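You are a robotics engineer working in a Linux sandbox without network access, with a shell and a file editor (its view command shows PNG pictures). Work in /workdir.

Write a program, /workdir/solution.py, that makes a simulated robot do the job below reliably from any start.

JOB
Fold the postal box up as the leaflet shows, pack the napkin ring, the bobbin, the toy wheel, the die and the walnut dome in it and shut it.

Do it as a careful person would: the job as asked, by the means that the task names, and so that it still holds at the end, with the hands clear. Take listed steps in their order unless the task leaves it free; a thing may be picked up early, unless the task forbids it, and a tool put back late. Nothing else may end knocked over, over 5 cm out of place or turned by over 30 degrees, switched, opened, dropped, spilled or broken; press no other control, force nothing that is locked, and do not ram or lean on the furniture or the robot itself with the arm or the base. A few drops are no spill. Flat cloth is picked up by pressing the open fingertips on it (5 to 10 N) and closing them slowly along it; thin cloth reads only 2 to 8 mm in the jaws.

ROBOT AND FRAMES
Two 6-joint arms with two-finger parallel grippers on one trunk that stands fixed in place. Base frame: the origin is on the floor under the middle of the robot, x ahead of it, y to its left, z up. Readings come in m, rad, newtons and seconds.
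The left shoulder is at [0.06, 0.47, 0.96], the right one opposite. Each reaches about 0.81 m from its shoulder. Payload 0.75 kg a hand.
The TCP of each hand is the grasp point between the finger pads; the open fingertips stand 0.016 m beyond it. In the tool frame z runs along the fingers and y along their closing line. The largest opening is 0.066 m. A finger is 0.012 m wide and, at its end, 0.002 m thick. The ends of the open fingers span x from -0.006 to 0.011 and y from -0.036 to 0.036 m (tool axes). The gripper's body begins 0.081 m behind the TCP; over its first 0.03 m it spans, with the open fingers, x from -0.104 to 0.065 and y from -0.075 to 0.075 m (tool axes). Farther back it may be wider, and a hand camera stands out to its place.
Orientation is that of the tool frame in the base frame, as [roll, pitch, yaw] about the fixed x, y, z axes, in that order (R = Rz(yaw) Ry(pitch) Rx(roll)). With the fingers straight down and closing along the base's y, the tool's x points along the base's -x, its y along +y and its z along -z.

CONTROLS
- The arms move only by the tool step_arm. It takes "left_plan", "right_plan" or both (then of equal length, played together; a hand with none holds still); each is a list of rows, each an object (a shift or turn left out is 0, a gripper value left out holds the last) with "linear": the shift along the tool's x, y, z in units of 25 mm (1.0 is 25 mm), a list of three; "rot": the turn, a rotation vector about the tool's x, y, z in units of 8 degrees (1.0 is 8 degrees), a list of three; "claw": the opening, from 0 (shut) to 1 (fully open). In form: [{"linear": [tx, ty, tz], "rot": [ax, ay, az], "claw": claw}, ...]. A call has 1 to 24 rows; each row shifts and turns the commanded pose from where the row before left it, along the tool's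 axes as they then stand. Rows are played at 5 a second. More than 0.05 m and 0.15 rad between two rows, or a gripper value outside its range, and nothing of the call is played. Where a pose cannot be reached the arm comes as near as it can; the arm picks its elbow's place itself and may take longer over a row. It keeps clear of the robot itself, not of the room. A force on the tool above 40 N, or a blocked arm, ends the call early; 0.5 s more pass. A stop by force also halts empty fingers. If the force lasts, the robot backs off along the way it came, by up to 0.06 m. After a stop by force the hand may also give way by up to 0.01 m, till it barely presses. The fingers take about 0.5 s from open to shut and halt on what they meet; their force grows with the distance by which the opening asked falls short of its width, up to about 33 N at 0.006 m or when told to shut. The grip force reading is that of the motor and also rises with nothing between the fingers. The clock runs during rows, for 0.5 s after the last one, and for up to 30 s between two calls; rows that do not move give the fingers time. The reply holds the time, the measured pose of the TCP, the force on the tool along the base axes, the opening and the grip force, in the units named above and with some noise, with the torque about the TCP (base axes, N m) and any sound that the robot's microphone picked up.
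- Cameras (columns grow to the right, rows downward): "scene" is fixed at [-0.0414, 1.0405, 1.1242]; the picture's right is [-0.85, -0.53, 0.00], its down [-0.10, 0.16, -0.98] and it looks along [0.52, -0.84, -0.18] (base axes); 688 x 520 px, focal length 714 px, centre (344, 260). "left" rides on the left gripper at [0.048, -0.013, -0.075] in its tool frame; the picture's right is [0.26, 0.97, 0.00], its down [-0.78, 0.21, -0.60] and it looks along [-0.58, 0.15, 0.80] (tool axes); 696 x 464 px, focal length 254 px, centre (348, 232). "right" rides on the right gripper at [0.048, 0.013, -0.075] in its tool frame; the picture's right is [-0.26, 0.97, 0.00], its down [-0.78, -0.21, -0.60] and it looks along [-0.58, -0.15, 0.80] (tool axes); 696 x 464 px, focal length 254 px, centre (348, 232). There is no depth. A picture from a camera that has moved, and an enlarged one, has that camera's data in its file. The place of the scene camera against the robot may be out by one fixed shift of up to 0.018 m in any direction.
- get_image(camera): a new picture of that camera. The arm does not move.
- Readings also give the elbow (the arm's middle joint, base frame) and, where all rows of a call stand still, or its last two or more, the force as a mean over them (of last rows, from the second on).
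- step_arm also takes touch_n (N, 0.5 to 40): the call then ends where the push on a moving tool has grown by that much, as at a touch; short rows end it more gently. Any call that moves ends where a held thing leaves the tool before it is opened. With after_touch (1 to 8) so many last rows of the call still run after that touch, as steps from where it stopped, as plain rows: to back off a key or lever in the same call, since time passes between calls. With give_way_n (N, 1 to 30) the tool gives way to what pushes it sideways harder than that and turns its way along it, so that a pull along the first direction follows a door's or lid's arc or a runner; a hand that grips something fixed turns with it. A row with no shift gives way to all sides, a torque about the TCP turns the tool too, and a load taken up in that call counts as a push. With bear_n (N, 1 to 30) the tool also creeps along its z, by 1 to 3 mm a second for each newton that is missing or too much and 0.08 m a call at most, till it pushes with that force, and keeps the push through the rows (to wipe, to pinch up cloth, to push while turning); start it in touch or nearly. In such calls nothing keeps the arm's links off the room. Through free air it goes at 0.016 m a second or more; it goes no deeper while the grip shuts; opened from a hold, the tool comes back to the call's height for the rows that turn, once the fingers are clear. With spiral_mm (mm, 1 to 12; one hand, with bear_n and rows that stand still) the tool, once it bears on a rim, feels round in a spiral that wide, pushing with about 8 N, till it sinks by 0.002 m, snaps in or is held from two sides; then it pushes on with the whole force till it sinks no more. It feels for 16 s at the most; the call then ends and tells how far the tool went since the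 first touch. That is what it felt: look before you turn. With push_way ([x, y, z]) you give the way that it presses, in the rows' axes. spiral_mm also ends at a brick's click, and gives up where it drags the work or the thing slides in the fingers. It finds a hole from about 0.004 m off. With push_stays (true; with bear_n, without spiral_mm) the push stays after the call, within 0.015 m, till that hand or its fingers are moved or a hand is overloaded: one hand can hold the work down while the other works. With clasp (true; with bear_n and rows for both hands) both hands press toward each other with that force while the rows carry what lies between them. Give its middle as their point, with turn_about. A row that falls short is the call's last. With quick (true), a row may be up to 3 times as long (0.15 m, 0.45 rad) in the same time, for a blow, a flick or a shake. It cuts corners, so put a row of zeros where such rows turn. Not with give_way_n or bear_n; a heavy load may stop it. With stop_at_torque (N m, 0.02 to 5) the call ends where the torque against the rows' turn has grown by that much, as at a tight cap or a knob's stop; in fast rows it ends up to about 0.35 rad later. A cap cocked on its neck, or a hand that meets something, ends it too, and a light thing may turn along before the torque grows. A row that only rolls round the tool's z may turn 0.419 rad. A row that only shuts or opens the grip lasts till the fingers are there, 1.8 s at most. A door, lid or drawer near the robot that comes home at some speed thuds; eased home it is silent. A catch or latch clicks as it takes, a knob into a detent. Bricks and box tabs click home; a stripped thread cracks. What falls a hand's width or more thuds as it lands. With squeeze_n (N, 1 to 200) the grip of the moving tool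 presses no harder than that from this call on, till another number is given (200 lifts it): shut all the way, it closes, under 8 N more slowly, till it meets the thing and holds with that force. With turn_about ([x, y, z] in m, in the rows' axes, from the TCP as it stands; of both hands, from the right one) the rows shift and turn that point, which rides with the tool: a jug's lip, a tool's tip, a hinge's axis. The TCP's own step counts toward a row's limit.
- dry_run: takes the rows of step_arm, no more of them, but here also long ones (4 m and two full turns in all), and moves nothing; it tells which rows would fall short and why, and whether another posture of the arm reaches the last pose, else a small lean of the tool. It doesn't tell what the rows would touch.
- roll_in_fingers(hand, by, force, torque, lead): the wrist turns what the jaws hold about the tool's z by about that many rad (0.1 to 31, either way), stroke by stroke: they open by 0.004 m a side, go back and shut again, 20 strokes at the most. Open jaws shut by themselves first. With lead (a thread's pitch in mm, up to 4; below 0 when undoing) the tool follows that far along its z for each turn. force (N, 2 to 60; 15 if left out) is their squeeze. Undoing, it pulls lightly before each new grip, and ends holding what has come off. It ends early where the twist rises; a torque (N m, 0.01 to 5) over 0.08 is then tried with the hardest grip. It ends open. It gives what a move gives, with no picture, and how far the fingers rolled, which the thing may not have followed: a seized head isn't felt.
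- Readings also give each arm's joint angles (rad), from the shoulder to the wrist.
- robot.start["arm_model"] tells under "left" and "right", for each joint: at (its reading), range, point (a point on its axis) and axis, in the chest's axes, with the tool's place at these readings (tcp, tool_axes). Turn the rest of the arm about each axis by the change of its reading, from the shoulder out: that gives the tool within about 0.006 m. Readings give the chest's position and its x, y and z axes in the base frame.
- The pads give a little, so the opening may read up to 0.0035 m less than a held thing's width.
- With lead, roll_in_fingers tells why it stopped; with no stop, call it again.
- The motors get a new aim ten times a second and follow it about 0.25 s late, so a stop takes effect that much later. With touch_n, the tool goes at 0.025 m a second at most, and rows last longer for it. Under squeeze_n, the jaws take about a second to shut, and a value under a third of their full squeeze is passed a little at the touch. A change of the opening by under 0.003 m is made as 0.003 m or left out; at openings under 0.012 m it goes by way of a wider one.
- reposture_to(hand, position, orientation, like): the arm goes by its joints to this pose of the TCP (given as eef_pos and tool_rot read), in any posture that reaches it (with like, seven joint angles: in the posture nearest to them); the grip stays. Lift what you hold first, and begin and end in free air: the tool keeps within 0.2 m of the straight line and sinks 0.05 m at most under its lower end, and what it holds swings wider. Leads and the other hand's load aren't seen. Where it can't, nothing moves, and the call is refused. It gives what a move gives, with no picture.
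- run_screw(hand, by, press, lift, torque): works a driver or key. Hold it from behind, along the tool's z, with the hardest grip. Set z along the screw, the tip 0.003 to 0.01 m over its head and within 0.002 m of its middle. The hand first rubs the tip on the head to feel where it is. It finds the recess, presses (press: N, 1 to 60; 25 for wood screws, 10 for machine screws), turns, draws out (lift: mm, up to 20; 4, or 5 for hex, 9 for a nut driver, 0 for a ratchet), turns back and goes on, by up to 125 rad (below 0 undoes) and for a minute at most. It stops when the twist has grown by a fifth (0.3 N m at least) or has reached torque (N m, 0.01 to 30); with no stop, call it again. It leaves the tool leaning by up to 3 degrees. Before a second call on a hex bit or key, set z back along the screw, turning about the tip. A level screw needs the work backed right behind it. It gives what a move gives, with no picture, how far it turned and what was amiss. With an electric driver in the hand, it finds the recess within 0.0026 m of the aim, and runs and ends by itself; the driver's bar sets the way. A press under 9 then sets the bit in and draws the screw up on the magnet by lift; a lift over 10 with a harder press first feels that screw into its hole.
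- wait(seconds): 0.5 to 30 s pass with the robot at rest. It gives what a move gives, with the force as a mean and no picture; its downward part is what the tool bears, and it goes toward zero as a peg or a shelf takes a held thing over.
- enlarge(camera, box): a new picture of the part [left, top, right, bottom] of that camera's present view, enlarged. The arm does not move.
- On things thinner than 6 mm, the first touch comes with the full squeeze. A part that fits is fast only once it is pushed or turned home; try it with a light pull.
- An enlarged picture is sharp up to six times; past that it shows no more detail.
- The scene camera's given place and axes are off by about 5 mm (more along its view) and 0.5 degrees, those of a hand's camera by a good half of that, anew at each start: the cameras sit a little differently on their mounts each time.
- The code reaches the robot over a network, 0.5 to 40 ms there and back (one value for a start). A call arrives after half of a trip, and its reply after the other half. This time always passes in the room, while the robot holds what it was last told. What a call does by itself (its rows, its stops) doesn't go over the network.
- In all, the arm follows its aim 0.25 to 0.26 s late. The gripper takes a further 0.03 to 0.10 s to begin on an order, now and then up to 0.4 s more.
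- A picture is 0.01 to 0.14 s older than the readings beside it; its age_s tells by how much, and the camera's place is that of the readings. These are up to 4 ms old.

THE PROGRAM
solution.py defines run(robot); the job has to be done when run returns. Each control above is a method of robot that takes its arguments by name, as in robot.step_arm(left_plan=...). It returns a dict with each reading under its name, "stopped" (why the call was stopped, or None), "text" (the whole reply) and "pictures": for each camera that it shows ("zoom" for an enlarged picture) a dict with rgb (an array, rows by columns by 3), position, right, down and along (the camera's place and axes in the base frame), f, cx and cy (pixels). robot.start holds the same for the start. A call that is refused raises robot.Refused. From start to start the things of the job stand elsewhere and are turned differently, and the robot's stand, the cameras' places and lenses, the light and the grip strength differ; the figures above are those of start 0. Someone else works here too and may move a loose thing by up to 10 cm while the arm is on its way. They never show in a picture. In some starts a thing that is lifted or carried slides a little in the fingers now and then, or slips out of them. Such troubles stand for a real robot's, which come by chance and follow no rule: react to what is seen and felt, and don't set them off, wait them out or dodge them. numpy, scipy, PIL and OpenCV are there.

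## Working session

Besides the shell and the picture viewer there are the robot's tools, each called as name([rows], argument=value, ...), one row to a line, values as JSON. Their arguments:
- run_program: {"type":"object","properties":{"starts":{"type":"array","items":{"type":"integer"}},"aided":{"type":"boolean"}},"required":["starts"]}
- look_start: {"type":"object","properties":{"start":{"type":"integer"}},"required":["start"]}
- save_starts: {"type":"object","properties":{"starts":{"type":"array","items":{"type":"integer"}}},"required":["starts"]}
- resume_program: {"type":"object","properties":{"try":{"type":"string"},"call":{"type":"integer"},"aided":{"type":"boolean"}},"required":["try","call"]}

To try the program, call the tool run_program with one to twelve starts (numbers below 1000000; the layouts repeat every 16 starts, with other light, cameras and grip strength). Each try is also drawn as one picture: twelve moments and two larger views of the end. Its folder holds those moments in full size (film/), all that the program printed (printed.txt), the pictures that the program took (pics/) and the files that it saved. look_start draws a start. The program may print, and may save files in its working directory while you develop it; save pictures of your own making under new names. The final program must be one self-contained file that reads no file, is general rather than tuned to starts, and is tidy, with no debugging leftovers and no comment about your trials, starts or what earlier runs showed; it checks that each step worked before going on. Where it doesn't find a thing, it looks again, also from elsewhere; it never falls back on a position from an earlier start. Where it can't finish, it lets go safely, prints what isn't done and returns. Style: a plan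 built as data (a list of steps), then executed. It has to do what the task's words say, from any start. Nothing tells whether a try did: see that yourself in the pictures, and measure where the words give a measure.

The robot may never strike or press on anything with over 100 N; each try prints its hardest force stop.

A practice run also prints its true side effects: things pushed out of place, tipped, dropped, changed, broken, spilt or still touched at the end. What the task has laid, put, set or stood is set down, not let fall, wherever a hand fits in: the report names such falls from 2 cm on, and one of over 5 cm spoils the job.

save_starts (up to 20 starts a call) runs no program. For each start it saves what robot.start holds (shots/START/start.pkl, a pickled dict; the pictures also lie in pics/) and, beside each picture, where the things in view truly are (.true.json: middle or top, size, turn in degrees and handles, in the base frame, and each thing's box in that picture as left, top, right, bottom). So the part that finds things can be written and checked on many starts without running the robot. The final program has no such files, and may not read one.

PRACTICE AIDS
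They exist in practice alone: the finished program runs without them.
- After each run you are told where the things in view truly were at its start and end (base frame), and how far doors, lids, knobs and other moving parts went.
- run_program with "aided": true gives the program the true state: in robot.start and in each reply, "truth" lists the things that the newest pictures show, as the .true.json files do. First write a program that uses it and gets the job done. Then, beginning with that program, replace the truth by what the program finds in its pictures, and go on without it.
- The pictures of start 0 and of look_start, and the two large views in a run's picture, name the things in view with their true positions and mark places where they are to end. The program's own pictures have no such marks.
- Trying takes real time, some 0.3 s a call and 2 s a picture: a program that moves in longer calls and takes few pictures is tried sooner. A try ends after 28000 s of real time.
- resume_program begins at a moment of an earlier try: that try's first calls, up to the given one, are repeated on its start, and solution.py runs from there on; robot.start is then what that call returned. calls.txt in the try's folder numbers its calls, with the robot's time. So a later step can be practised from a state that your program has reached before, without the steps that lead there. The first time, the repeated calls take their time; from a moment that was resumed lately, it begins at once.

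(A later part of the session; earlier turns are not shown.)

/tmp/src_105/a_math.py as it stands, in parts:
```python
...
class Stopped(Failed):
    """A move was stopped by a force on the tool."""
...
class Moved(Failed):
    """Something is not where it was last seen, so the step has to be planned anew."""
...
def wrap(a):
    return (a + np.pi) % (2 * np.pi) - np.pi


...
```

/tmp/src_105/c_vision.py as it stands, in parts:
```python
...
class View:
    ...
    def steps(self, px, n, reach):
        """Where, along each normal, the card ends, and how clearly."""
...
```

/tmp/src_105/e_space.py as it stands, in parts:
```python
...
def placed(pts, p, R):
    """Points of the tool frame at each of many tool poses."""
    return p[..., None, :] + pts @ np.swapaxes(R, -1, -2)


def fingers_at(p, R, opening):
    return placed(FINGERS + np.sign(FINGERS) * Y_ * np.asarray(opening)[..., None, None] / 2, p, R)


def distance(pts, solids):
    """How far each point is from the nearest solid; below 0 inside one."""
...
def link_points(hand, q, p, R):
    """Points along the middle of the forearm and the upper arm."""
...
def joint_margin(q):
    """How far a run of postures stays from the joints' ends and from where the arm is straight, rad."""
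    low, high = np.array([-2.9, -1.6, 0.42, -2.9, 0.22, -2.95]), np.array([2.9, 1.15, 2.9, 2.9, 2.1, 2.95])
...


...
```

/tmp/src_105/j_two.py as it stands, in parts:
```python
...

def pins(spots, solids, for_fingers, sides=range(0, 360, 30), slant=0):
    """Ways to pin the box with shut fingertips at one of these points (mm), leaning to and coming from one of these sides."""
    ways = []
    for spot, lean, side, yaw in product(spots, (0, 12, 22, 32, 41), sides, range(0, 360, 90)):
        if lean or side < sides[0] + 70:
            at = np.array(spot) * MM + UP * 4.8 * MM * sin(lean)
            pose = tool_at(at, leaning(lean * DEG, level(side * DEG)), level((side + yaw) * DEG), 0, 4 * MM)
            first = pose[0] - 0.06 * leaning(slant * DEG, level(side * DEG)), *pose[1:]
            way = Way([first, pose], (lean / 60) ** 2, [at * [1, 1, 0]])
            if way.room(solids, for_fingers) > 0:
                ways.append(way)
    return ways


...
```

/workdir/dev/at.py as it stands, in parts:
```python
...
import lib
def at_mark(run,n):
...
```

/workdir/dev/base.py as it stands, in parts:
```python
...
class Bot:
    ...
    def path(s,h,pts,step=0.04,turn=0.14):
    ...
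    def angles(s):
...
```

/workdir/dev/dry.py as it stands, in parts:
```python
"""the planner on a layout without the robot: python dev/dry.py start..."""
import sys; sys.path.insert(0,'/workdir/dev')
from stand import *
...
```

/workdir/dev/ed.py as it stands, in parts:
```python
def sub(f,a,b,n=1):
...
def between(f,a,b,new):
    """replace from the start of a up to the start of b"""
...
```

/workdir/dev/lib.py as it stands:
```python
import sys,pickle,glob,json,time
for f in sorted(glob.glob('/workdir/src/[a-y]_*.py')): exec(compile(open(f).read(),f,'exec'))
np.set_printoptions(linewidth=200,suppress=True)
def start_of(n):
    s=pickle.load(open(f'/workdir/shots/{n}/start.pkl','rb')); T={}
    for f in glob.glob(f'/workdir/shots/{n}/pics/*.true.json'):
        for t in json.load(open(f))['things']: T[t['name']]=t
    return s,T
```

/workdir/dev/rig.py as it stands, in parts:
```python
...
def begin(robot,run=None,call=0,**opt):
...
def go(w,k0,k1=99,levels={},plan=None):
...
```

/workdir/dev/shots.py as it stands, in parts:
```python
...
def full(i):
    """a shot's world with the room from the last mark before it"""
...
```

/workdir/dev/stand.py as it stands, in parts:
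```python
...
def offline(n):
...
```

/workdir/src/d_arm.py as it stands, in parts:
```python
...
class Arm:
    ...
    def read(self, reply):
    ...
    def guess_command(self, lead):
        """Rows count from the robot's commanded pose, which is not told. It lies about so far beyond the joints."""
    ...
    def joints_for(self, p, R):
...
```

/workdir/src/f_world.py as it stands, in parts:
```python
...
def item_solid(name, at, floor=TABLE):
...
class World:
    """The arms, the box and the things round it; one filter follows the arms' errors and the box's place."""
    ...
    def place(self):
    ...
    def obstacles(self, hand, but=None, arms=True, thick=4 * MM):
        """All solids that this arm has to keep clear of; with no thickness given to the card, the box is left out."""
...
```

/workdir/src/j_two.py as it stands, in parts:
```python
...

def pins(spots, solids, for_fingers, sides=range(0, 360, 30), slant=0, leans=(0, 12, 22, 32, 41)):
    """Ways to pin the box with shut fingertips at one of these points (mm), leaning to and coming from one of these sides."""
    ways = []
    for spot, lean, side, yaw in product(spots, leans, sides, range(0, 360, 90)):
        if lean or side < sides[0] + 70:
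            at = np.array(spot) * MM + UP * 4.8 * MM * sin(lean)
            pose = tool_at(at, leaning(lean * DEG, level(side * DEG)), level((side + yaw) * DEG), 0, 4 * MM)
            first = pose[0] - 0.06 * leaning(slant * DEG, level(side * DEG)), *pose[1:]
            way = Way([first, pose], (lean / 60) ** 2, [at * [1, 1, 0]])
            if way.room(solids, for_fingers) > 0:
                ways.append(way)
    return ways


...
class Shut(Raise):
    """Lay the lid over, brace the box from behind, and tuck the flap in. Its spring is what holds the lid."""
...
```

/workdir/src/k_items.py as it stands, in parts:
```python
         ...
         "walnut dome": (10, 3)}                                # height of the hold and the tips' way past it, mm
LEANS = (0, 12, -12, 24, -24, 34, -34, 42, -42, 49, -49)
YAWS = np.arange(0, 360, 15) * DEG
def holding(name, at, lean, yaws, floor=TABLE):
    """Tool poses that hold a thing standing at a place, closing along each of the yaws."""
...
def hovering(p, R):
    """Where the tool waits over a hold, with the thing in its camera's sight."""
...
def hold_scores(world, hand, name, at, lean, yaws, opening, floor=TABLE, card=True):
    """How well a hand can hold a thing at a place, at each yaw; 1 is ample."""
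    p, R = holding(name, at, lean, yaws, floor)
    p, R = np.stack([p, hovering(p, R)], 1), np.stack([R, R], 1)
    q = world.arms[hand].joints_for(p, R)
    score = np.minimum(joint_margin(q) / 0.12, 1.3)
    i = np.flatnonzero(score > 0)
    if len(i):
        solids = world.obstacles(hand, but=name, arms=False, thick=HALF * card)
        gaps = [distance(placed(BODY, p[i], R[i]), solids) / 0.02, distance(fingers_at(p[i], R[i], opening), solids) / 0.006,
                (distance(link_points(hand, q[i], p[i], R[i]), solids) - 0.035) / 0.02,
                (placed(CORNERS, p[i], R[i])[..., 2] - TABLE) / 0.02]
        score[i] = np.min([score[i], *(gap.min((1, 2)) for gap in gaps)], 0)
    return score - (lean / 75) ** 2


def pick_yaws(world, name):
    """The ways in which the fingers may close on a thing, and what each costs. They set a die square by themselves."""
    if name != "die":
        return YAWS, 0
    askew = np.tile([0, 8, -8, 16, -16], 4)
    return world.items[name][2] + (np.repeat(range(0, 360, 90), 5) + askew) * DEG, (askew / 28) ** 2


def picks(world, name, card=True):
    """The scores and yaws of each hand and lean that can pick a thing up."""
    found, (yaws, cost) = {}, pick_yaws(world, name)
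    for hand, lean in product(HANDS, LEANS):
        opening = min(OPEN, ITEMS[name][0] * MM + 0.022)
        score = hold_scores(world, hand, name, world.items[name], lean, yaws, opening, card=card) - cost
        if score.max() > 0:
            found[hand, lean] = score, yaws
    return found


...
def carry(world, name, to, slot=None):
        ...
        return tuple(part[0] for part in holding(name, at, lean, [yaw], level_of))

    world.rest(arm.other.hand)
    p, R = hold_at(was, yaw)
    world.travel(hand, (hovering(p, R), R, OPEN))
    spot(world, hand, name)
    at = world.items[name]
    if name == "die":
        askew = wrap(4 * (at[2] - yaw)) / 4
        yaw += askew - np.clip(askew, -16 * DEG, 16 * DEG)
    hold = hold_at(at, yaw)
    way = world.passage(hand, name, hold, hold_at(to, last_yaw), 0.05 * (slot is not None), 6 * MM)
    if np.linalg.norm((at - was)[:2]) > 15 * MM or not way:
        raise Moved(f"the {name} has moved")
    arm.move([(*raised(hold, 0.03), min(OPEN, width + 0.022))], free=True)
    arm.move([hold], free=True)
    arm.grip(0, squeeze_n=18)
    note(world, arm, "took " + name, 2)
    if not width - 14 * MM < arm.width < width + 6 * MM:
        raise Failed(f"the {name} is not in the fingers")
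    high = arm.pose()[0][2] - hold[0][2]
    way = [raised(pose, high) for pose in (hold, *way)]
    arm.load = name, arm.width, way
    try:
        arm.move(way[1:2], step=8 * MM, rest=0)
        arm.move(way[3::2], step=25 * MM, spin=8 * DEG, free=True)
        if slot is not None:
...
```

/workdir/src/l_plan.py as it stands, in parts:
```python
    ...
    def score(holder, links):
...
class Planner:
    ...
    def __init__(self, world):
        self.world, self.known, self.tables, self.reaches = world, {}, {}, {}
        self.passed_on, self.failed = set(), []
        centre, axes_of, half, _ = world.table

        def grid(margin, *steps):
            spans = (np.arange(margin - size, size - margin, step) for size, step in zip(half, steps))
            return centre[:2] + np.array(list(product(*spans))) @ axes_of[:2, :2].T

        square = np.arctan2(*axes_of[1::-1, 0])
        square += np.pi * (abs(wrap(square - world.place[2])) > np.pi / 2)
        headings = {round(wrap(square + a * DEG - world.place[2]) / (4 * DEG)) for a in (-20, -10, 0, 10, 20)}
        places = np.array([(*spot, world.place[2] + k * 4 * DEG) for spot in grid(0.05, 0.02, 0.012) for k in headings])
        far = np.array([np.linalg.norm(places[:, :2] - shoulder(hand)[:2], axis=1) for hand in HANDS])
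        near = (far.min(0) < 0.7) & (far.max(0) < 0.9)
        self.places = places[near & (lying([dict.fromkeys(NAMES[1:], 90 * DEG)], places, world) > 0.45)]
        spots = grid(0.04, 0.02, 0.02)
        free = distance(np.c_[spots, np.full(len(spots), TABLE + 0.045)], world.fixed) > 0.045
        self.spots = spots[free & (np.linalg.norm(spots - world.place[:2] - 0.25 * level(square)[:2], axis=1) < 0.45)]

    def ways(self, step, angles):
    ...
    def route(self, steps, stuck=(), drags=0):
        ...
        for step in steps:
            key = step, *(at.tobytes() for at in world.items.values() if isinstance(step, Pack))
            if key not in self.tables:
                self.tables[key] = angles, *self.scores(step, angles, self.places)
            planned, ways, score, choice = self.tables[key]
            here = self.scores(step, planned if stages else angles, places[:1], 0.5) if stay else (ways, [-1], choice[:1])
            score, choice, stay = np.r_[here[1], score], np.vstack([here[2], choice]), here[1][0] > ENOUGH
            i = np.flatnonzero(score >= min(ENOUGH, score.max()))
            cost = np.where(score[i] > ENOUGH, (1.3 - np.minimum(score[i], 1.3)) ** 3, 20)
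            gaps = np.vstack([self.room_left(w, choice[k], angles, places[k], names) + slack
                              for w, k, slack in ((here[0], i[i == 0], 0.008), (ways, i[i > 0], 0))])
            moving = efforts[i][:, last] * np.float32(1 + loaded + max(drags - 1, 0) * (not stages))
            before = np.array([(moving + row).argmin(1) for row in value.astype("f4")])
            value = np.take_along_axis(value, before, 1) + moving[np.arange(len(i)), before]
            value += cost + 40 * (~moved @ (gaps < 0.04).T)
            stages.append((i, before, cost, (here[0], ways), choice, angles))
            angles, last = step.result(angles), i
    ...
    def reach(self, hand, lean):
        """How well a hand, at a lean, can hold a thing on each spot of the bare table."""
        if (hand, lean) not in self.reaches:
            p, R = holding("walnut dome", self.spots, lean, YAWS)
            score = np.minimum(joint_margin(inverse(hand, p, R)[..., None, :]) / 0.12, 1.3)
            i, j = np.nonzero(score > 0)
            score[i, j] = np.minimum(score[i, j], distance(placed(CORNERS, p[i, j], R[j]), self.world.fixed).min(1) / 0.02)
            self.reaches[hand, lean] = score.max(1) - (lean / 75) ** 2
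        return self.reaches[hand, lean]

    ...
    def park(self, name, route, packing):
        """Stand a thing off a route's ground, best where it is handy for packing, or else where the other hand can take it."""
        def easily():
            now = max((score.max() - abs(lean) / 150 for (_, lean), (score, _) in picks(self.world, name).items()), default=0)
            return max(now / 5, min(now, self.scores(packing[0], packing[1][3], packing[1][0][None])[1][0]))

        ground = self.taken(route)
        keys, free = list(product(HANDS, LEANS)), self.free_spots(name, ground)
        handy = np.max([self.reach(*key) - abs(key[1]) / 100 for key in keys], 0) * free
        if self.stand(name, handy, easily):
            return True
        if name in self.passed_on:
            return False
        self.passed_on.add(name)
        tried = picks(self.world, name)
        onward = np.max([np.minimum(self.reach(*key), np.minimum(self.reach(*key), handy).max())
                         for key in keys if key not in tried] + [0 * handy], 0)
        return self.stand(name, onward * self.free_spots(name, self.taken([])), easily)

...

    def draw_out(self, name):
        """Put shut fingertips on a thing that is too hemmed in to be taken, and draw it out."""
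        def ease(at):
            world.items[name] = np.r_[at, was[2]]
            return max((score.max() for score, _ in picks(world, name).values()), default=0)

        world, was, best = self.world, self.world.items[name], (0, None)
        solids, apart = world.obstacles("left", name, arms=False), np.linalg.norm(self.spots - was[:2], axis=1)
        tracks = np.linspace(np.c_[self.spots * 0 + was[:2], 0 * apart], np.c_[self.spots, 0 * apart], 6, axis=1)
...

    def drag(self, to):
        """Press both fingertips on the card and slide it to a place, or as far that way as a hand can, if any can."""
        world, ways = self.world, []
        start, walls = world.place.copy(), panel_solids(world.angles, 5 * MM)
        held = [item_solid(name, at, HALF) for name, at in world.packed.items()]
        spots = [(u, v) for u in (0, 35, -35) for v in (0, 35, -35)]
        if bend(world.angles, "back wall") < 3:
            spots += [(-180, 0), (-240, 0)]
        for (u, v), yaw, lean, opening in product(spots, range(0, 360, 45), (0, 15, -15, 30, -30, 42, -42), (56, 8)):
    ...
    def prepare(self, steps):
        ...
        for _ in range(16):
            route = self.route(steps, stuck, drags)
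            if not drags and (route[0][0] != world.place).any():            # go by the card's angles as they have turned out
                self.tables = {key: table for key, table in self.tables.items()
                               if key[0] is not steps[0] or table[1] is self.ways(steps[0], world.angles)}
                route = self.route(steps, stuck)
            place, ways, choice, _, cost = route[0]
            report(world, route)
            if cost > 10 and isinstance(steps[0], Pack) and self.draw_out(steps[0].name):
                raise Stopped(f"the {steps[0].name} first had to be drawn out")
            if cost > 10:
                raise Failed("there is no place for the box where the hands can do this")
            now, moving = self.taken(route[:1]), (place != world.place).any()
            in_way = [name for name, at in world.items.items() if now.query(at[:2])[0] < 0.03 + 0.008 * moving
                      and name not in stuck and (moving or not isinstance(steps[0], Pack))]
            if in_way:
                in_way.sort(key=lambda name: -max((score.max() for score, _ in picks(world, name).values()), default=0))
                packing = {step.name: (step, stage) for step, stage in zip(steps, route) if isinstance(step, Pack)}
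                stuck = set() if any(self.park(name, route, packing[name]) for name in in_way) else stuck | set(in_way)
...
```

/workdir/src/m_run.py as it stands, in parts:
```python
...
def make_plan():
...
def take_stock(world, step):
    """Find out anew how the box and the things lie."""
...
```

```bash
cd /workdir; cut -c1-200 runs/106_start17/out.txt | grep -v "look \|doubt" | head -90
```

```text
   T 846 {left back ear: 88, lid: -2, lid flap: 57, back wall: 24, right lid wing: 96, right back ear: 87, box: (0.407, -0.01, 54.0, 0), napkin ring: (0.6, -0.231, 0.754, 0)}
  items wal 1.7 0.94 [2.  0.4] die 4.1 0.84 [0.  0.9] toy 4.5 0.82 [0.5 1.4] nap 5.1 0.88 [ 0.5 -1.1]
  items wal 1.7 0.94 [1.9 0.3] die 4.1 0.84 [-0.1  0.8] toy 4.5 0.82 [0.4 1.3] nap 5.1 0.88 [ 0.4 -1.2] bob 6.0 0.89 [ 1.9 -0.2]
DRAW walnut dome [ 0.575 -0.09   0.   ]
 859 draw: r tips [ 11.7 -189. 27.5] [ 13.7 -191.8 29.5] lag [-2.7 -5.1 0.4] F [9. 0. 8.] w 4.0/4.0 sq 0
   T 860 {walnut dome: (0.568, -0.113, 0.754, 1)}
 861 draw: r tips [ -1.6 -198. 27.3] [ 0.5 -200.8 29.3] lag [-2.7 -3.9 0.6] F [9. 3. 9.] w 4.0/4.0 sq 0
   T 862 {walnut dome: (0.568, -0.129, 0.754, 1)}
   T 865 {walnut dome: (0.568, -0.132, 0.754, 0)}
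  items wal 1.7 0.94 [2.2 0.1] nap 5.6 0.85 [ 1.7 -0.9] toy 8.7 0.65 [1.2 1.6] die 11.0 0.56 [1.2 0.1]
  items wal 1.7 0.94 [2.4 0.2] die 2.3 0.91 [0.4 0.2] toy 5.4 0.79 [1.9 4.7] nap 5.6 0.85 [ 1.9 -0.8]
  items wal 1.7 0.94 [2.6 0.4] die 2.3 0.91 [0.6 0.4] toy 5.4 0.79 [2.1 4.9] nap 5.6 0.85 [ 2.1 -0.6] bob 9.4 0.72 [ 1.1 -1.6]
True [ 0.573 -0.128  0.   ]
DRAW bobbin [ 0.246 -0.399  0.   ]
False [ 0.246 -0.399  0.   ]
DRAW toy wheel [0.642 0.092 0.   ]
 882 draw: l tips [204. -50.5 2.9] [200.7 -51.8 2.9] lag [-2.8 -6.3 19. ] F [ 1. -7. -1.] w 3.5/4.0 sq 0
   T 883 {toy wheel: (0.639, 0.079, 0.75, 0)}
 884 draw: l tips [186.2 -7.2 3.1] [182.9 -8.4 3.1] lag [ 3.6 -1.5 19. ] F [-0. -4. -3.] w 3.5/4.0 sq 0
  items wal 2.5 0.91 [1.2 1.9] die 3.7 0.86 [0.7 1.4] toy 4.7 0.82 [0.7 3.4] nap 13.2 0.64 [0.7 0.4]
  894 look: no fit
  items wal 2.5 0.91 [1.2 1.9] die 3.7 0.86 [0.7 1.4] toy 4.7 0.82 [0.7 3.4] bob 6.6 0.89 [ 0.7 -1.1] nap 13.2 0.64 [0.7 0.4]
  items wal 2.2 0.92 [ 0.8 -1. ] die 2.9 0.90 [-0.2  0.5] toy 4.1 0.84 [0.3 1.5] bob 6.6 0.89 [ 0.3 -1. ] nap 10.1 0.75 [ 0.8 -0. ]
True [0.642 0.084 0.   ]
DRAW die [ 0.577 -0.012  1.309]
 906 draw: l tips [130.4 -70.6 2. ] [127.6 -69.4 2.1] lag [ 6.3 -12.1 29.3] F [-2. -8. 1.] w 3.0/4.0 sq 0
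   T 907 {die: (0.565, -0.005, 0.755, 90)}
 908 draw: l tips [167.8 -45.6 10.6] [164.9 -44.3 10.6] lag [-3.7 -0.6 21. ] F [ 1. -5. -3.] w 3.2/4.0 sq 0
  items wal 1.9 0.93 [2.4 0.5] die 4.1 0.85 [0.9 2.5] toy 5.0 0.80 [0.4 2. ] nap 5.1 0.87 [ 1.9 -0.5]
  items wal 1.9 0.93 [2.3 0.5] die 4.1 0.85 [0.8 2.5] toy 5.0 0.80 [0.3 2. ] nap 5.1 0.87 [ 1.8 -0.5] bob 5.8 0.89 [0.3 0.5]
True [ 0.568  0.001 -0.065]
MARK 916 1739s 79s  [23] pack the napkin ring
  route from [0.284 0.295] 54 -> [0.321 0.286] 54 left cost 0.00 score -1.41 {} 
 925 draw: r tips [ -56.4 -208.2 21.7] [ -56.8 -210.6 23.8] lag [-2.6 1.6 6.9] F [ 5. -1. -3.] w 3.2/4.0 sq 0
 926 draw: r tips [ -62.7 -170. 19.5] [ -63.2 -172.4 21.7] lag [ 6.5 16.9 9.2] F [ 9. -9. 8.] w 3.2/4.0 sq 0
   T 929 {left side: 92, lid: -1, back wall: 30, box: (0.361, 0.024, 65.0, 0), napkin ring: (0.575, -0.204, 0.76, 90)}
  items wal 2.3 0.91 [-44.2  34.5] die 3.9 0.85 [-45.2  36.5] toy 4.9 0.81 [-44.2  36. ] bob 9.6 0.72 [286.8 230. ] nap 26.5 0.30 [-203.2  133. ]
  items wal 2.3 0.91 [-44.2  34.5] toy 3.5 0.86 [-45.2  36. ] die 3.9 0.85 [-45.2  35.5] bob 9.6 0.72 [286.8 230. ] nap 24.0 0.40 [-105.7  259.5]
  items wal 1.9 0.93 [-42.7  33. ] toy 3.5 0.86 [-45.2  36. ] die 3.9 0.85 [-45.2  35.5] bob 9.6 0.72 [286.8 230. ] nap 24.0 0.40 [-105.7  259.5]
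  items wal 1.9 0.93 [-42.7  33. ] toy 3.5 0.86 [-45.2  36. ] die 3.9 0.85 [-45.2  35.5] bob 9.6 0.72 [286.8 230. ] nap 24.0 0.40 [-105.7  259.5]
  items wal 1.9 0.93 [-42.7  33. ] toy 3.5 0.86 [-45.2  36. ] die 3.9 0.85 [-45.2  35.5] bob 6.6 0.85 [-45.7  33. ] nap 18.9 0.61 [-43.7  33. ]
Trying to pack the napkin ring: the napkin ring first had to be drawn out.
  items wal 2.1 0.92 [-0.4 -5.6] die 4.4 0.83 [-3.4 -5.1] toy 5.0 0.80 [-0.4 -1.1] bob 9.4 0.74 [330.6 188.9]
  items wal 2.1 0.92 [ 1.2 -4.5] die 4.4 0.83 [-1.8 -4. ] toy 5.0 0.80 [ 1.2 -0. ] bob 9.4 0.74 [332.2 190. ]
  items wal 2.1 0.92 [ 1.8 -3.2] die 3.3 0.89 [-0.7 -2.2] toy 5.0 0.80 [1.8 1.3] bob 9.4 0.74 [332.8 191.3]
  items wal 2.1 0.92 [ 2.3 -2.5] die 3.3 0.89 [-0.2 -1.5] toy 5.0 0.80 [2.3 2. ] bob 9.3 0.72 [332.3 196. ]
  items wal 2.1 0.92 [ 2.5 -2.7] die 3.3 0.89 [ 0.  -1.7] toy 4.0 0.84 [2.5 0.3] bob 6.1 0.89 [-2.  -1.7] nap 20.3 0.55 [ 0.5 -2.7]
  route from [0.278 0.239] 65 -> [0.261 0.31 ] 66 left cost 0.00 score -1.41 {} 
 970 draw: r tips [-100.7 -206.3 22.3] [-102.2 -210.4 24.8] lag [ 3.8 -3.1 5.3] F [ 3. -2. -1.] w 5.0/4.0 sq 0
 971 draw: r tips [ -89.5 -153.8 15.5] [ -90.9 -157.9 18. ] lag [ 5.5 -2. 12.1] F [-2. 0. -1.] w 5.0/4.0 sq 0
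   T 974 {napkin ring: (0.559, -0.191, 0.754, 180)}
  items wal 2.2 0.92 [-0.4 -2.6] die 4.2 0.83 [-1.4 -1.6] toy 4.8 0.81 [-0.4 -1.1] nap 7.1 0.80 [-0.9 -3.6]
  items wal 2.2 0.92 [-0.4 -2.7] die 4.2 0.83 [-1.4 -1.7] toy 4.8 0.81 [-0.4 -1.2] bob 5.3 0.91 [-1.4 -3.7] nap 7.1 0.80 [-0.9 -3.7]
Trying to pack the napkin ring: the napkin ring first had to be drawn out.
  items wal 1.8 0.93 [ 1.6 -1.2] die 3.8 0.85 [ 0.1 -0.2] toy 4.1 0.84 [1.1 0.3] nap 5.3 0.85 [ 0.6 -2.2]
  items wal 1.8 0.93 [ 1.5 -1.4] die 3.8 0.85 [-0.  -0.4] toy 4.1 0.84 [1.  0.1] nap 5.3 0.85 [ 0.5 -2.4] bob 5.5 0.90 [-0.  -2.4]
  route from [0.276 0.239] 65 -> [0.261 0.346] 66 left cost 0.00 score -1.41 {} 
 990 draw: r tips [-100. -201.1 8.6] [-101.5 -205.2 11.1] lag [ 5.3 -0.6 19.1] F [ 5. -2. -2.] w 5.0/4.0 sq 0
 991 draw: r tips [ -88.9 -156.2 4.8] [ -90.3 -160.3 7.3] lag [ 5.9 -0.1 22.9] F [ 1. -1. -1.] w 5.0/4.0 sq 0
   T 994 {napkin ring: (0.522, -0.167, 0.761, 90)}
  items wal 1.8 0.93 [ 1.5 -1.4] die 3.6 0.86 [-0.  -0.4] toy 4.5 0.82 [1.  0.1] bob 7.5 0.75 [277.5 227.6]
  items wal 1.8 0.93 [ 1.6 -1.5] die 3.6 0.86 [ 0.1 -0.5] toy 4.5 0.82 [1.1 0. ] bob 7.5 0.75 [277.6 227.5] nap 16.7 0.69 [-281.4 -236. ]
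Trying to pack the napkin ring: the napkin ring first had to be drawn out.
  items wal 1.7 0.94 [ 2.  -1.9] die 4.2 0.83 [0.5 0.6] toy 4.5 0.82 [0.5 0.1] bob 8.9 0.70 [281.  234.1]
  items wal 1.7 0.94 [ 2. -2.] die 4.2 0.83 [0.5 0.5] toy 4.5 0.82 [0.5 0. ] nap 16.3 0.71 [-280. -237.] bob 8.9 0.70 [281. 234.]
  route from [0.276 0.238] 65 -> [0.221 0.31 ] 66 left cost 0.00 score 0.63 {} 
 1014 drag: r tips [-44.4 -25.5 1.7] [-99.4 -25.7 1.2] lag [-3.9 -1.2 0.1] F [10. 3. 11.] w 55.0/56.0 sq 0
 1015 drag: r tips [-81.8 -47.9 1.6] [-136.8 -49.1 1.5] lag [-1.7 -1.4 -0. ] F [ 9. 4. 14.] w 55.0/56.0 sq 0
   T 1018 {left back ear: 87, back wall: 26, lid: -2, box: (0.375, -0.059, 66.0, 0)}
  route from [0.226 0.307] 66 -> here left cost 0.00 score 0.63 {} 
  1023 spot napkin ring 0.56 moved [-0.7  1.5] err [-280.2 -234.2] {'bob': 7.5, 'toy': 11.3, 'die': 14.8, 'wal': 13.4, 'nap': 20.0}
  items wal 1.5 0.94 [ 2.2 -1. ] die 4.2 0.83 [0.7 1.5] toy 4.2 0.83 [1.7 0.5] bob 8.9 0.69 [281.2 235. ]
  items wal 1.5 0.94 [ 2.5 -0.7] die 4.2 0.83 [1.  1.8] toy 4.2 0.83 [2.  0.8] bob 8.5 0.73 [285.  235.3] nap 18.6 0.61 [-280.  -236.2]
  items wal 1.5 0.94 [ 2.5 -0.7] die 4.2 0.83 [1.  1.8] toy 4.2 0.83 [2.  0.8] bob 8.5 0.73 [285.  235.3] nap 18.6 0.61 [-280.  -236.2]
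Trying to pack the napkin ring: the napkin ring was not where it had been seen.
  items wal 1.7 0.94 [ 1.5 -1. ] die 3.9 0.85 [ 0.5 -0. ] toy 5.4 0.79 [1.5 0.5] bob 8.8 0.70 [281.  233.5]
  items wal 1.7 0.94 [ 1.6 -1. ] die 3.9 0.85 [0.6 0. ] toy 5.4 0.79 [1.6 0.5] nap 18.2 0.63 [7.1 2.5] bob 9.1 0.88 [-1.4 -2.5]
  items wal 1.7 0.94 [ 1.5 -0.9] die 3.9 0.85 [0.5 0.1] toy 5.4 0.79 [1.5 0.6] nap 18.2 0.63 [7.  2.6] bob 9.1 0.88 [-1.5 -2.4]
  route from [0.226 0.307] 66 -> [0.261 0.31 ] 66 left cost 0.00 score 0.89 {} 
 1056 drag: r tips [ 23.9 -12.8 1.5] [-31.1 -13.6 1.7] lag [-0.1 -1.7 -0.1] F [-9. 4. 14.] w 55.0/56.0 sq 0
   T 1059 {box: (0.398, -0.038, 66.0, 0)}
  route from [0.257 0.308] 66 -> here left cost 0.00 score 0.89 {} 
  1064 spot napkin ring 0.41 moved [-6.  -3.8] err [ 1.2 -1.3] {'bob': 9.4, 'toy': 13.1, 'die': 12.9, 'wal': 9.7, 'nap': 23.7}
  items wal 2.0 0.92 [ 2.  -0.9] die 3.9 0.85 [2.  0.1] toy 4.4 0.83 [ 0.  -0.9] bob 7.6 0.75 [276.5 228.1]
  items wal 2.0 0.92 [ 1.9 -0.9] die 3.9 0.85 [1.9 0.1] toy 4.4 0.83 [-0.1 -0.9] bob 7.6 0.75 [276.4 228.1]
  items wal 2.0 0.92 [ 1.9 -1. ] die 3.0 0.89 [-0.1 -0. ] toy 3.1 0.88 [0.4 0.5] bob 7.6 0.75 [276.4 228. ]
  items wal 2.0 0.92 [ 2.  -0.8] die 3.0 0.89 [-0.   0.2] toy 3.1 0.88 [0.5 0.7] bob 7.6 0.75 [276.5 228.2]
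  items wal 1.9 0.94 [1.6 2.2] die 3.0 0.89 [0.1 0.2] toy 3.1 0.88 [0.6 0.7] bob 7.6 0.75 [276.6 228.2]
  items wal 1.9 0.94 [1.6 2.2] die 3.0 0.89 [0.1 0.2] toy 3.1 0.88 [0.6 0.7] bob 7.6 0.75 [276.6 228.2]
  items wal 1.9 0.94 [1.7 2.3] die 3.0 0.89 [0.2 0.3] toy 3.1 0.88 [0.7 0.8] bob 5.3 0.87 [0.2 0.3] nap 20.0 0.56 [ 2.2 -2.7]
```

```bash
cd /workdir && python - <<'E'
import sys; sys.path.insert(0,'/workdir/dev')
from ed import *
f='src/l_plan.py'
between(f,"    def draw_out(self","    def drag(self, to):","")
sub(f,"""            if cost > 10 and isinstance(steps[0], Pack) and self.draw_out(steps[0].name):
                raise Stopped(f"the {steps[0].name} first had to be drawn out")
""","")
f='src/j_two.py'
sub(f,", slant=0, leans=(0, 12, 22, 32, 41)):",", slant=0):")
sub(f,"product(spots, leans, sides,","product(spots, (0, 12, 22, 32, 41), sides,")
E
cat > solution.py <<'E'
import sys; sys.path.insert(0,'/workdir/dev')
from rig import *
def run(robot):
    w,k=begin(robot,'105_start17',746,maxfails=5,scene=True)
    w.robot.n=843
    for a in w.arms.values(): a.read(robot.start); a.goal=a.q.copy(); a.guess_command(sag(a.q)); a.opening=OPEN
    w.place[:]=np.array([.409,-.008,54*DEG]); w.angles['back wall']=24*DEG
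    del w.items['napkin ring']; w.fixed.append(item_solid('napkin ring',np.array([.602,-.23,0])))
    plan=make_plan(); take_stock(w,plan[22])
    _look=World.look; once=[1]
    def look(w,hand,free=(),held=()):
        if len(held) and once: once.pop(); raise Moved('TEST')
        return _look(w,hand,free,held)
    World.look=look
    _tuck=Shut.tuck; once2=[1]
    def tuck(*a):
        if once2: once2.pop(); return
        _tuck(*a)
    Shut.tuck=staticmethod(tuck)
    go(w,24,levels={28:2})
E
```

```text
(no output)
```

resume_program(try="105_start17", call=843, aided=true)

```text
start 17: the program ran to its end; ended at 1808 s after 110 calls; force stops 0; side effects: none; picture: runs/107_start17/film.png
truly, at the start (base frame, m): postal box middle [0.261, -0.195, 0.741], turned 120.0 degrees; napkin ring middle [0.415, 0.015, 0.754], turned -128.0 degrees; postal box inside top [0.26, -0.195, 0.743], turned 120.0 degrees; bobbin middle [0.496, 0.049, 0.756], turned -125.0 degrees; toy wheel middle [0.463, -0.054, 0.75], turned -127.0 degrees; die middle [0.575, -0.016, 0.755], turned -102.0 degrees; walnut dome middle [0.571, -0.095, 0.754], turned -138.0 degrees; leaflet middle [0.423, -0.413, 0.873], turned -132.0 degrees; postal box left front ear middle [0.408, -0.229, 0.741], turned to -0.0 degrees (shut 90.0, open 0.0); postal box front wall middle [0.356, -0.141, 0.741], turned to -0.0 degrees (shut 90.0, open 0.0); postal box left side middle [0.313, -0.284, 0.741], turned to 0.0 degrees (shut 90.0, open 0.0); postal box wall top middle [0.377, -0.129, 0.741], turned to -0.0 degrees (shut 90.0, open 0.0); postal box right front ear middle [0.306, -0.05, 0.741], turned to -0.0 degrees (shut 90.0, open 0.0); postal box inner wall middle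 [0.398, -0.117, 0.741], turned to 0.0 degrees (shut 90.0, open 0.0); postal box right side middle [0.21, -0.105, 0.741], turned to 0.0 degrees (shut 90.0, open 0.0); postal box left back ear middle [0.219, -0.337, 0.741], turned to 0.0 degrees (shut 90.0, open 0.0)
truly, at the end (base frame, m): postal box middle [0.416, 0.024, 0.741], turned 144.0 degrees; napkin ring middle [0.6, -0.231, 0.754], turned -125.0 degrees; postal box inside top [0.415, 0.022, 0.743], turned 144.0 degrees; bobbin middle [0.414, 0.022, 0.759], turned -140.0 degrees; toy wheel middle [0.372, 0.013, 0.753], turned 129.0 degrees; die middle [0.575, -0.016, 0.755], turned -102.0 degrees; walnut dome middle [0.571, -0.095, 0.754], turned -138.0 degrees; postal box left side middle [0.482, -0.025, 0.763], turned to 88.7 degrees (shut 90.0, open 0.0); postal box left back ear middle [0.413, -0.078, 0.763], turned to 87.4 degrees (shut 90.0, open 0.0); postal box left lid wing middle [0.363, -0.178, 0.812], turned to 96.2 degrees (shut 90.0, open 0.0); postal box back wall middle [0.354, -0.062, 0.751], turned to 26.7 degrees (shut 90.0, open 0.0); postal box wall top middle [0.465, 0.091, 0.785], turned to 81.0 degrees (shut 90.0, open 0.0); postal box lid middle [0.299, -0.137, 0.796], turned to -1.1 degrees (shut 90.0, open 0.0); postal box inner wall middle [0.463, 0.088, 0.764], turned to 97.9 degrees (shut 90.0, open 0.0); postal box front wall middle [0.467, 0.094, 0.763], turned to 89.4 degrees (shut 90.0, open 0.0); postal box right back ear middle [0.32, -0.011, 0.763], turned to 87.2 degrees (shut 90.0, open 0.0)
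truly, parts that move: postal box left front ear turns from 90 (shut) to 0 (open) degrees: -0 at the start, -0 to 89.5 on the way, 89.5 at the end; postal box front wall turns from 90 (shut) to 0 (open) degrees: -0 at the start, -0 to 89.4 on the way, 89.4 at the end; postal box left side turns from 90 (shut) to 0 (open) degrees: 0 at the start, 0 to 88.7 on the way, 88.7 at the end; postal box wall top turns from 90 (shut) to 0 (open) degrees: -0 at the start, -0 to 81 on the way, 81 at the end; postal box right front ear turns from 90 (shut) to 0 (open) degrees: -0 at the start, -0 to 89.5 on the way, 89.5 at the end; postal box inner wall turns from 90 (shut) to 0 (open) degrees: 0 at the start, 0 to 97.9 on the way, 97.9 at the end; postal box right side turns from 90 (shut) to 0 (open) degrees: 0 at the start, 0 to 88.6 on the way, 88.6 at the end; postal box left back ear turns from 90 (shut) to 0 (open) degrees: 0 at the start, 0 to 87.5 on the way, 87.4 at the end
```

```bash
cd /workdir; cut -c1-170 runs/107_start17/out.txt | grep -v "  items\|doubt\|took\|left [bdtw]" | head -120
```

```text
  850 look r n 111 good 1.00 dx [ 0.9  2.  -0.3] err [2.3 4.6] -0.4 
  852 look r n 149 good 0.97 dx [0.2 0.2 0.2] err [2.3 4.3] -0.3 
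MARK 852 1604s 12s  [24] pack the bobbin
  route from [0.284 0.295] 54 -> [0.321 0.274] 54 left cost 0.00 score 0.67 {} 
  856 look l n 181 good 0.99 dx [ 0.4  0.5 -0.1] err [2.4 4. ] -0.4 
 861 drag: l tips [63.8 48.4 0.9] [ 7.5 48.7 1. ] lag [4. 1.6 0.5] F [-8. -7. 14.] w 56.3/56.0 sq 1
  route from [0.314 0.278] 54 -> here left cost 0.00 score 0.94 {} 
   T 867 {lid: -1}
  867 spot bobbin 0.91 moved [0.7 0. ] err [0.1 1. ] {'bob': 6.7, 'toy': 12.3, 'die': 15.5, 'wal': 10.5}
Trying to pack the bobbin: TEST.
  886 look r n 219 good 0.95 dx [ 0.6 -0.4  0.2] err [3.1 3.6] 0.2 
  888 look r n 114 good 1.00 dx [ 0.3 -0.7  0. ] err [3.  3.6] 0.1 
  route from [0.315 0.278] 54 -> [0.321 0.31 ] 54 left cost 0.00 score 0.89 {} 
  route from [0.315 0.278] 54 -> here left cost 0.00 score 0.89 {} 
  891 spot bobbin 0.91 moved [-0.7  0. ] err [0.3 0.4] {'bob': 6.7, 'toy': 12.3, 'die': 15.4, 'wal': 9.9}
   T 898 {bobbin: (0.414, 0.022, 0.816, 1)}
  898 look r n 104 good 0.96 dx [ 0.2 -0.3 -0.2] err [3.  3.6] 0.1 
   T 903 {bobbin: (0.414, 0.022, 0.759, 0)}
  903 packed bobbin 0.89 moved [-0.8  0. ] err [-0.9 -0.4]
MARK 903 1715s 75s  [25] pack the toy wheel
  route from [0.315 0.278] 54 -> here left cost 0.00 score 0.23 {} 
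  908 spot toy wheel 0.93 moved [ 0. -3.] err [ 0.5 -0.1] {'toy': 2.3, 'die': 8.4, 'wal': 5.8}
   T 919 {toy wheel: (0.609, 0.111, 0.75, 0)}
  919 spot toy wheel 0.92 moved [-0.8  0.8] err [-0.2  0.3] {'toy': 2.3, 'die': 7.5, 'wal': 5.9}
   T 926 {toy wheel: (0.371, 0.016, 0.812, 1)}
  926 look: no fit
   T 931 {toy wheel: (0.372, 0.013, 0.753, 0)}
  931 packed toy wheel 0.59 moved [-2.3 -1.5] err [-7.5 -3.4]
MARK 931 1773s 108s  [26] pack the die
  route from [0.315 0.278] 54 -> here left cost 0.00 score -1.41 {} 
Trying to pack the die: there is no place for the box where the hands can do this.
  941 look r n 86 good 0.99 dx [0.  0.4 0. ] err [1.5 2.3] -0.0 
  route from [0.313 0.278] 54 -> here left cost 0.00 score -1.41 {} 
Trying to pack the die: there is no place for the box where the hands can do this.
  945 look r n 100 good 0.99 dx [-0.1 -0.5 -0. ] err [2.8 3.1] -0.1 
  route from [0.314 0.278] 54 -> here left cost 0.00 score -1.41 {} 
Trying to pack the die: there is no place for the box where the hands can do this.
  949 look r n 245 good 0.96 dx [-0.6 -0.4  0.1] err [2.4 2.8] 0.1 
  route from [0.314 0.278] 54 -> here left cost 0.00 score -1.41 {} 
Trying to pack the die: there is no place for the box where the hands can do this.
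  953 look r n 98 good 0.98 dx [-0.  -0.3 -0. ] err [2.1 2.6] 0.0 
  route from [0.313 0.278] 54 -> here left cost 0.00 score -1.41 {} 
Trying to pack the die: there is no place for the box where the hands can do this.
Traceback (most recent call last):
  File "/workdir/dev/rig.py", line 114, in go
    OPT['step']=k; OPT['level']=levels.get(k,1); mark(w,k,plan[k].what); carry_out(w,P,plan[k:])
                                                                         ~~~~~~~~~^^^^^^^^^^^^^^
  File "/workdir/src/m_run.py", line 56, in carry_out
    take_stock(world, step)
    ~~~~~~~~~~^^^^^^^^^^^^^
  File "/workdir/dev/rig.py", line 81, in counted_stock
    if OPT['fails']>OPT.get('maxfails',2): raise SystemExit
                                           ^^^^^^^^^^^^^^^^
SystemExit
```

```bash
cd /workdir && cat > /tmp/r4.py <<'E'
import sys; sys.path.insert(0,'/workdir/dev')
from at import *
w,k,true=at_mark('107_start17',931)
print(w.items, w.place, w.packed)
name='die'
for card in (True,False):
    print({k:round(float(s.max()),2) for k,(s,y) in picks(w,name,card).items()})
yaws,cost=pick_yaws(w,name)
for hand in HANDS:
  for lean in (0,12,24,34,42,49,56):
    for sg in (1,-1):
      p,R=holding(name,w.items[name],lean*sg,yaws); p,R=np.stack([p,hovering(p,R)],1),np.stack([R,R],1)
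      q=w.arms[hand].joints_for(p,R); solids=w.obstacles(hand,but=name,arms=False,thick=0)
      g=np.array([joint_margin(q)/.12,distance(placed(BODY,p,R),solids).min((1,2))/.02,distance(fingers_at(p,R,.052),solids).min((1,2))/.006,(distance(link_points(hand,np.nan_to_num(q),p,R),solids).min((1,2))-.035)/.02,(placed(CORNERS,p,R)[...,2].min((1,2))-TABLE)/.02])
      j=(g.min(0)-cost).argmax()
      if g[0,j]>-3: print(hand,lean*sg,round(yaws[j]/DEG),g[:,j].round(2),round(cost[j],2))
E
python /tmp/r4.py
```

```text
{'die': array([ 0.5775    , -0.012     ,  1.43989663]), 'walnut dome': array([ 0.575, -0.089,  0.   ])} [0.41895321 0.02757137 0.94353478] {'bobbin': array([-0.00316077,  0.00034496, -2.5150085 ]), 'toy wheel': array([-0.03934143,  0.032265  , -1.99073233])}
{}
{}
left 34 247 [-1.52  2.8   4.01  2.71  1.69] 0.33
left -34 67 [-2.11  2.88  3.51  2.51  2.47] 0.33
left 42 247 [0.11 3.04 4.32 2.69 0.57] 0.33
left -42 67 [-0.07  3.03  4.01  2.71  1.78] 0.33
left 49 255 [-0.18  2.76  3.92  2.72 -0.4 ] 0.08
left -49 67 [0.6  2.97 4.3  2.62 1.16] 0.33
left 56 262 [-1.3   2.43  3.45  2.75 -1.36] 0.0
left -56 67 [0.77 3.15 4.45 2.6  0.53] 0.33
right 34 337 [-0.37  0.77  1.78  2.74  1.69] 0.33
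right -34 156 [-0.72  1.07  2.8   2.78  2.47] 0.33
right 42 337 [0.7  0.44 1.32 2.61 0.57] 0.33
right -42 156 [0.55 0.45 2.25 2.63 1.78] 0.33
right 49 344 [ 0.14  0.15  1.01  1.85 -0.4 ] 0.08
right -49 164 [0.08 0.32 1.83 2.03 1.16] 0.08
right 56 352 [-1.21 -0.1   1.22  0.13 -1.36] 0.0
right -56 164 [ 0.14 -0.    1.37  1.2   0.53] 0.08
```

```bash
cd /workdir && python - <<'E'
import sys; sys.path.insert(0,'/workdir/dev')
from ed import *
f='src/k_items.py'
sub(f,"42, -42, 49, -49)","42, -42, 49, -49, 56, -56)")
sub(f,"    return score - (lean / 75) ** 2\n","    return score * (1 - (lean / 72) ** 2)\n")
sub(f,'''and what each costs. They set a die square by themselves."""
    if name != "die":
        return YAWS, 0
    askew = np.tile([0, 8, -8, 16, -16], 4)
    return world.items[name][2] + (np.repeat(range(0, 360, 90), 5) + askew) * DEG, (askew / 28) ** 2''','''and how good each is. They set a die square by themselves."""
    if name != "die":
        return YAWS, 1
    askew = np.tile([0, 8, -8, 16, -16, 24, -24], 4)
    return world.items[name][2] + (np.repeat(range(0, 360, 90), 7) + askew) * DEG, 1 - (askew / 29) ** 2''')
sub(f,"found, (yaws, cost) = {}","found, (yaws, merit) = {}")
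sub(f,"opening, card=card) - cost","opening, card=card) * merit")
sub(f,"np.clip(askew, -16 * DEG, 16 * DEG)","np.clip(askew, -25 * DEG, 25 * DEG)")
f='src/l_plan.py'
sub(f,"score.max(1) - (lean / 75) ** 2","score.max(1) * (1 - (lean / 72) ** 2)")
sub(f,"(1.3 - np.minimum(score[i], 1.3)) ** 3, 20)","(1.3 - np.minimum(score[i], 1.3)) ** 3, 8 + 12 * (score[i] <= 0))")
E
cat dev/stand.py | head -40
cat > /tmp/r5.py <<'E'
import sys; sys.path.insert(0,'/workdir/dev')
from stand import *
rng=np.random.default_rng(0)
for n in range(16):
    w=offline(n); out=[]
    for name in ITEMS:
        was=w.items[name].copy(); sc=[]
        for k in range(4):
            w.items[name]=was+rng.normal(size=3)*[.004,.004,.1]*(k>0)
            pk=picks(w,name,card=False); sc.append(max([(float(s.max()),k) for k,(s,y) in pk.items()]+[(0,None)],key=lambda o:o[0]))
        w.items[name]=was
        out.append(f"{name[:3]} {sc[0][0]:.2f}/{min(s for s,_ in sc):.2f} {sc[0][1] and sc[0][1][0][0]+str(sc[0][1][1])}")
    print(n,' | '.join(out))
E
python /tmp/r5.py
```

```text
"""stand-ins from the truth, for offline work"""
from lib import *
def room_from_truth(w,T):
    square=abs(T['postal box']['yaw'])>160
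    a=(90 if square else 45)*DEG; B=turn(UP*a)
    s0,s1,d0,d1=(-.72,.36,.41,.89) if square else (-.53,.55,.225,.705)
    o=np.zeros(3)
    w.table=block((s0,-d1,.5),(s1,-d0,1),B)
    L=T.get('leaflet') or (dict(centre=[.805,-.185],yaw=-90) if square else dict(centre=[.42,-.425],yaw=-135))
    y=(L['yaw']+180)*DEG; A=turn(UP*y); foot=np.r_[L['centre'][:2],TABLE]+A[:,1]*.0965
    w.fixed=list(ROBOT)+[block((-2,-d1-1,0),(2,-d1,3),B),block((s1+.01,-d1,0),(s1+1,-d0,TABLE+.11),B),block((-.21,-.15,0),(.21,0,.31),A@turn(X_*32*DEG),foot)]
    w.items={k:np.r_[T[k]['centre'][:2],T[k]['yaw']*DEG] for k in ITEMS}
    t=T['postal box']; w.place[:]=*t['centre'][:2],wrap((t['yaw']-90)*DEG)
def offline(n):
    s,T=start_of(n)
    class R: start=s
    w=World(R); room_from_truth(w,T); return w
0 nap 1.30/1.30 l0 | bob 1.30/1.26 l0 | toy 1.01/1.01 l-34 | die 0.37/0.22 l-49 | wal 0.70/0.46 l-42
1 nap 1.30/1.30 l0 | bob 1.26/1.26 l12 | toy 1.30/1.26 r0 | die 0.35/0.24 r42 | wal 1.16/1.16 r24
2 nap 1.26/1.26 l12 | bob 1.30/1.30 l0 | toy 1.26/1.26 r12 | die 1.16/1.16 r-24 | wal 1.16/1.16 r-24
3 nap 1.26/1.26 l12 | bob 1.16/1.01 l24 | toy 1.26/1.26 r12 | die 0.40/0.36 r-42 | wal 1.26/1.26 r12
4 nap 1.30/1.30 l0 | bob 1.26/1.26 l12 | toy 1.16/1.16 l24 | die 1.20/1.16 r-12 | wal 0.69/0.69 r-34
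5 nap 1.26/1.26 l12 | bob 0.54/0.54 r-42 | toy 1.26/1.26 r12 | die 0.24/0.19 r34 | wal 1.26/1.26 r12
6 nap 1.30/1.30 r0 | bob 1.30/1.30 l0 | toy 1.30/1.30 r0 | die 0.92/0.85 r-34 | wal 1.16/1.16 r24
7 nap 1.26/1.26 l12 | bob 1.30/1.30 l0 | toy 1.26/1.26 r12 | die 0.46/0.40 l-42 | wal 1.25/0.92 r12
8 nap 1.26/1.26 r12 | bob 1.16/1.16 l24 | toy 1.30/1.30 r0 | die 0.45/0.30 l-42 | wal 1.16/1.16 r24
9 nap 1.26/1.26 r12 | bob 1.26/1.26 l12 | toy 1.26/1.26 r12 | die 0.66/0.57 r34 | wal 1.18/1.16 r12
10 nap 1.26/1.16 r12 | bob 1.19/1.16 l12 | toy 1.30/1.30 r0 | die 0.45/0.42 l-42 | wal 1.16/1.16 r24
11 nap 1.30/1.30 l0 | bob 1.16/1.16 l24 | toy 1.26/1.16 r12 | die 0.59/0.58 r-34 | wal 1.26/1.26 r12
12 nap 1.30/1.30 r0 | bob 1.26/1.26 l12 | toy 1.26/1.26 r12 | die 1.26/1.26 r-12 | wal 0.87/0.84 r34
13 nap 1.30/1.27 r0 | bob 1.26/1.26 l12 | toy 1.30/1.30 l0 | die 1.07/1.07 r24 | wal 1.16/1.16 r-24
14 nap 1.26/1.26 l12 | bob 1.30/1.30 l0 | toy 0.95/0.81 l-34 | die 1.30/1.30 l0 | wal 0.60/0.58 l-34
15 nap 1.26/1.26 l12 | bob 1.26/1.26 l12 | toy 1.26/1.26 r12 | die 0.61/0.60 l34 | wal 1.16/1.16 r24
```

```bash
cd /workdir && python - <<'E'
import sys; sys.path.insert(0,'/workdir/dev')
from ed import *
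f='src/k_items.py'
sub(f,'''        askew = wrap(4 * (at[2] - yaw)) / 4
        yaw += askew - np.clip(askew, -25 * DEG, 25 * DEG)
''','''        askew, most = wrap(4 * (at[2] - yaw)) / 4, max(abs(wrap(4 * (was[2] - yaw))) / 4, 16 * DEG)
        yaw += askew - np.clip(askew, -most, most)
''')
sub(f,"arm.width < width + 6 * MM:","arm.width < width + 10 * MM:")
f='src/l_plan.py'
sub(f,'''        spots = grid(0.04, 0.02, 0.02)
        free = distance(np.c_[spots, np.full(len(spots), TABLE + 0.045)], world.fixed) > 0.045
        self.spots = spots[free & (''','''        spots = grid(0.04, 0.02, 0.02)
        room = distance(np.c_[spots, np.full(len(spots), TABLE + 0.045)], world.fixed)
        self.nooks = spots[(room > 0) & (room <= 0.045)]
        self.spots = spots[(room > 0.045) & (''')
sub(f,'''        handy = np.max([self.reach(*key) - abs(key[1]) / 100 for key in keys], 0) * free
''','''        handy = np.max([self.reach(*key) - abs(key[1]) / 100 for key in keys], 0)
        hard = np.vstack([self.nooks, self.spots[np.max([self.reach(*key) for key in keys], 0) < 0.2]])
        handy *= free / (1 + (cdist(self.spots, hard) < 0.09).sum(1) / 15)      # open ground is better
''')
E
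cat > solution.py <<'E'
import sys; sys.path.insert(0,'/workdir/dev')
from rig import *
def run(robot):
    w,k=begin(robot,'105_start17',746,maxfails=4,scene=True)
    w.robot.n=843
    for a in w.arms.values(): a.read(robot.start); a.goal=a.q.copy(); a.guess_command(sag(a.q)); a.opening=OPEN
    w.place[:]=np.array([.409,-.008,54*DEG]); w.angles['back wall']=24*DEG
    del w.items['napkin ring'], w.items['bobbin']; w.fixed.append(item_solid('napkin ring',np.array([.602,-.23,0])))
    plan=make_plan(); take_stock(w,plan[22])
    _tuck=Shut.tuck; once2=[1]
    def tuck(*a):
        if once2: once2.pop(); return
        _tuck(*a)
    Shut.tuck=staticmethod(tuck)
    go(w,25,levels={28:2})
E
```

```text
(no output)
```

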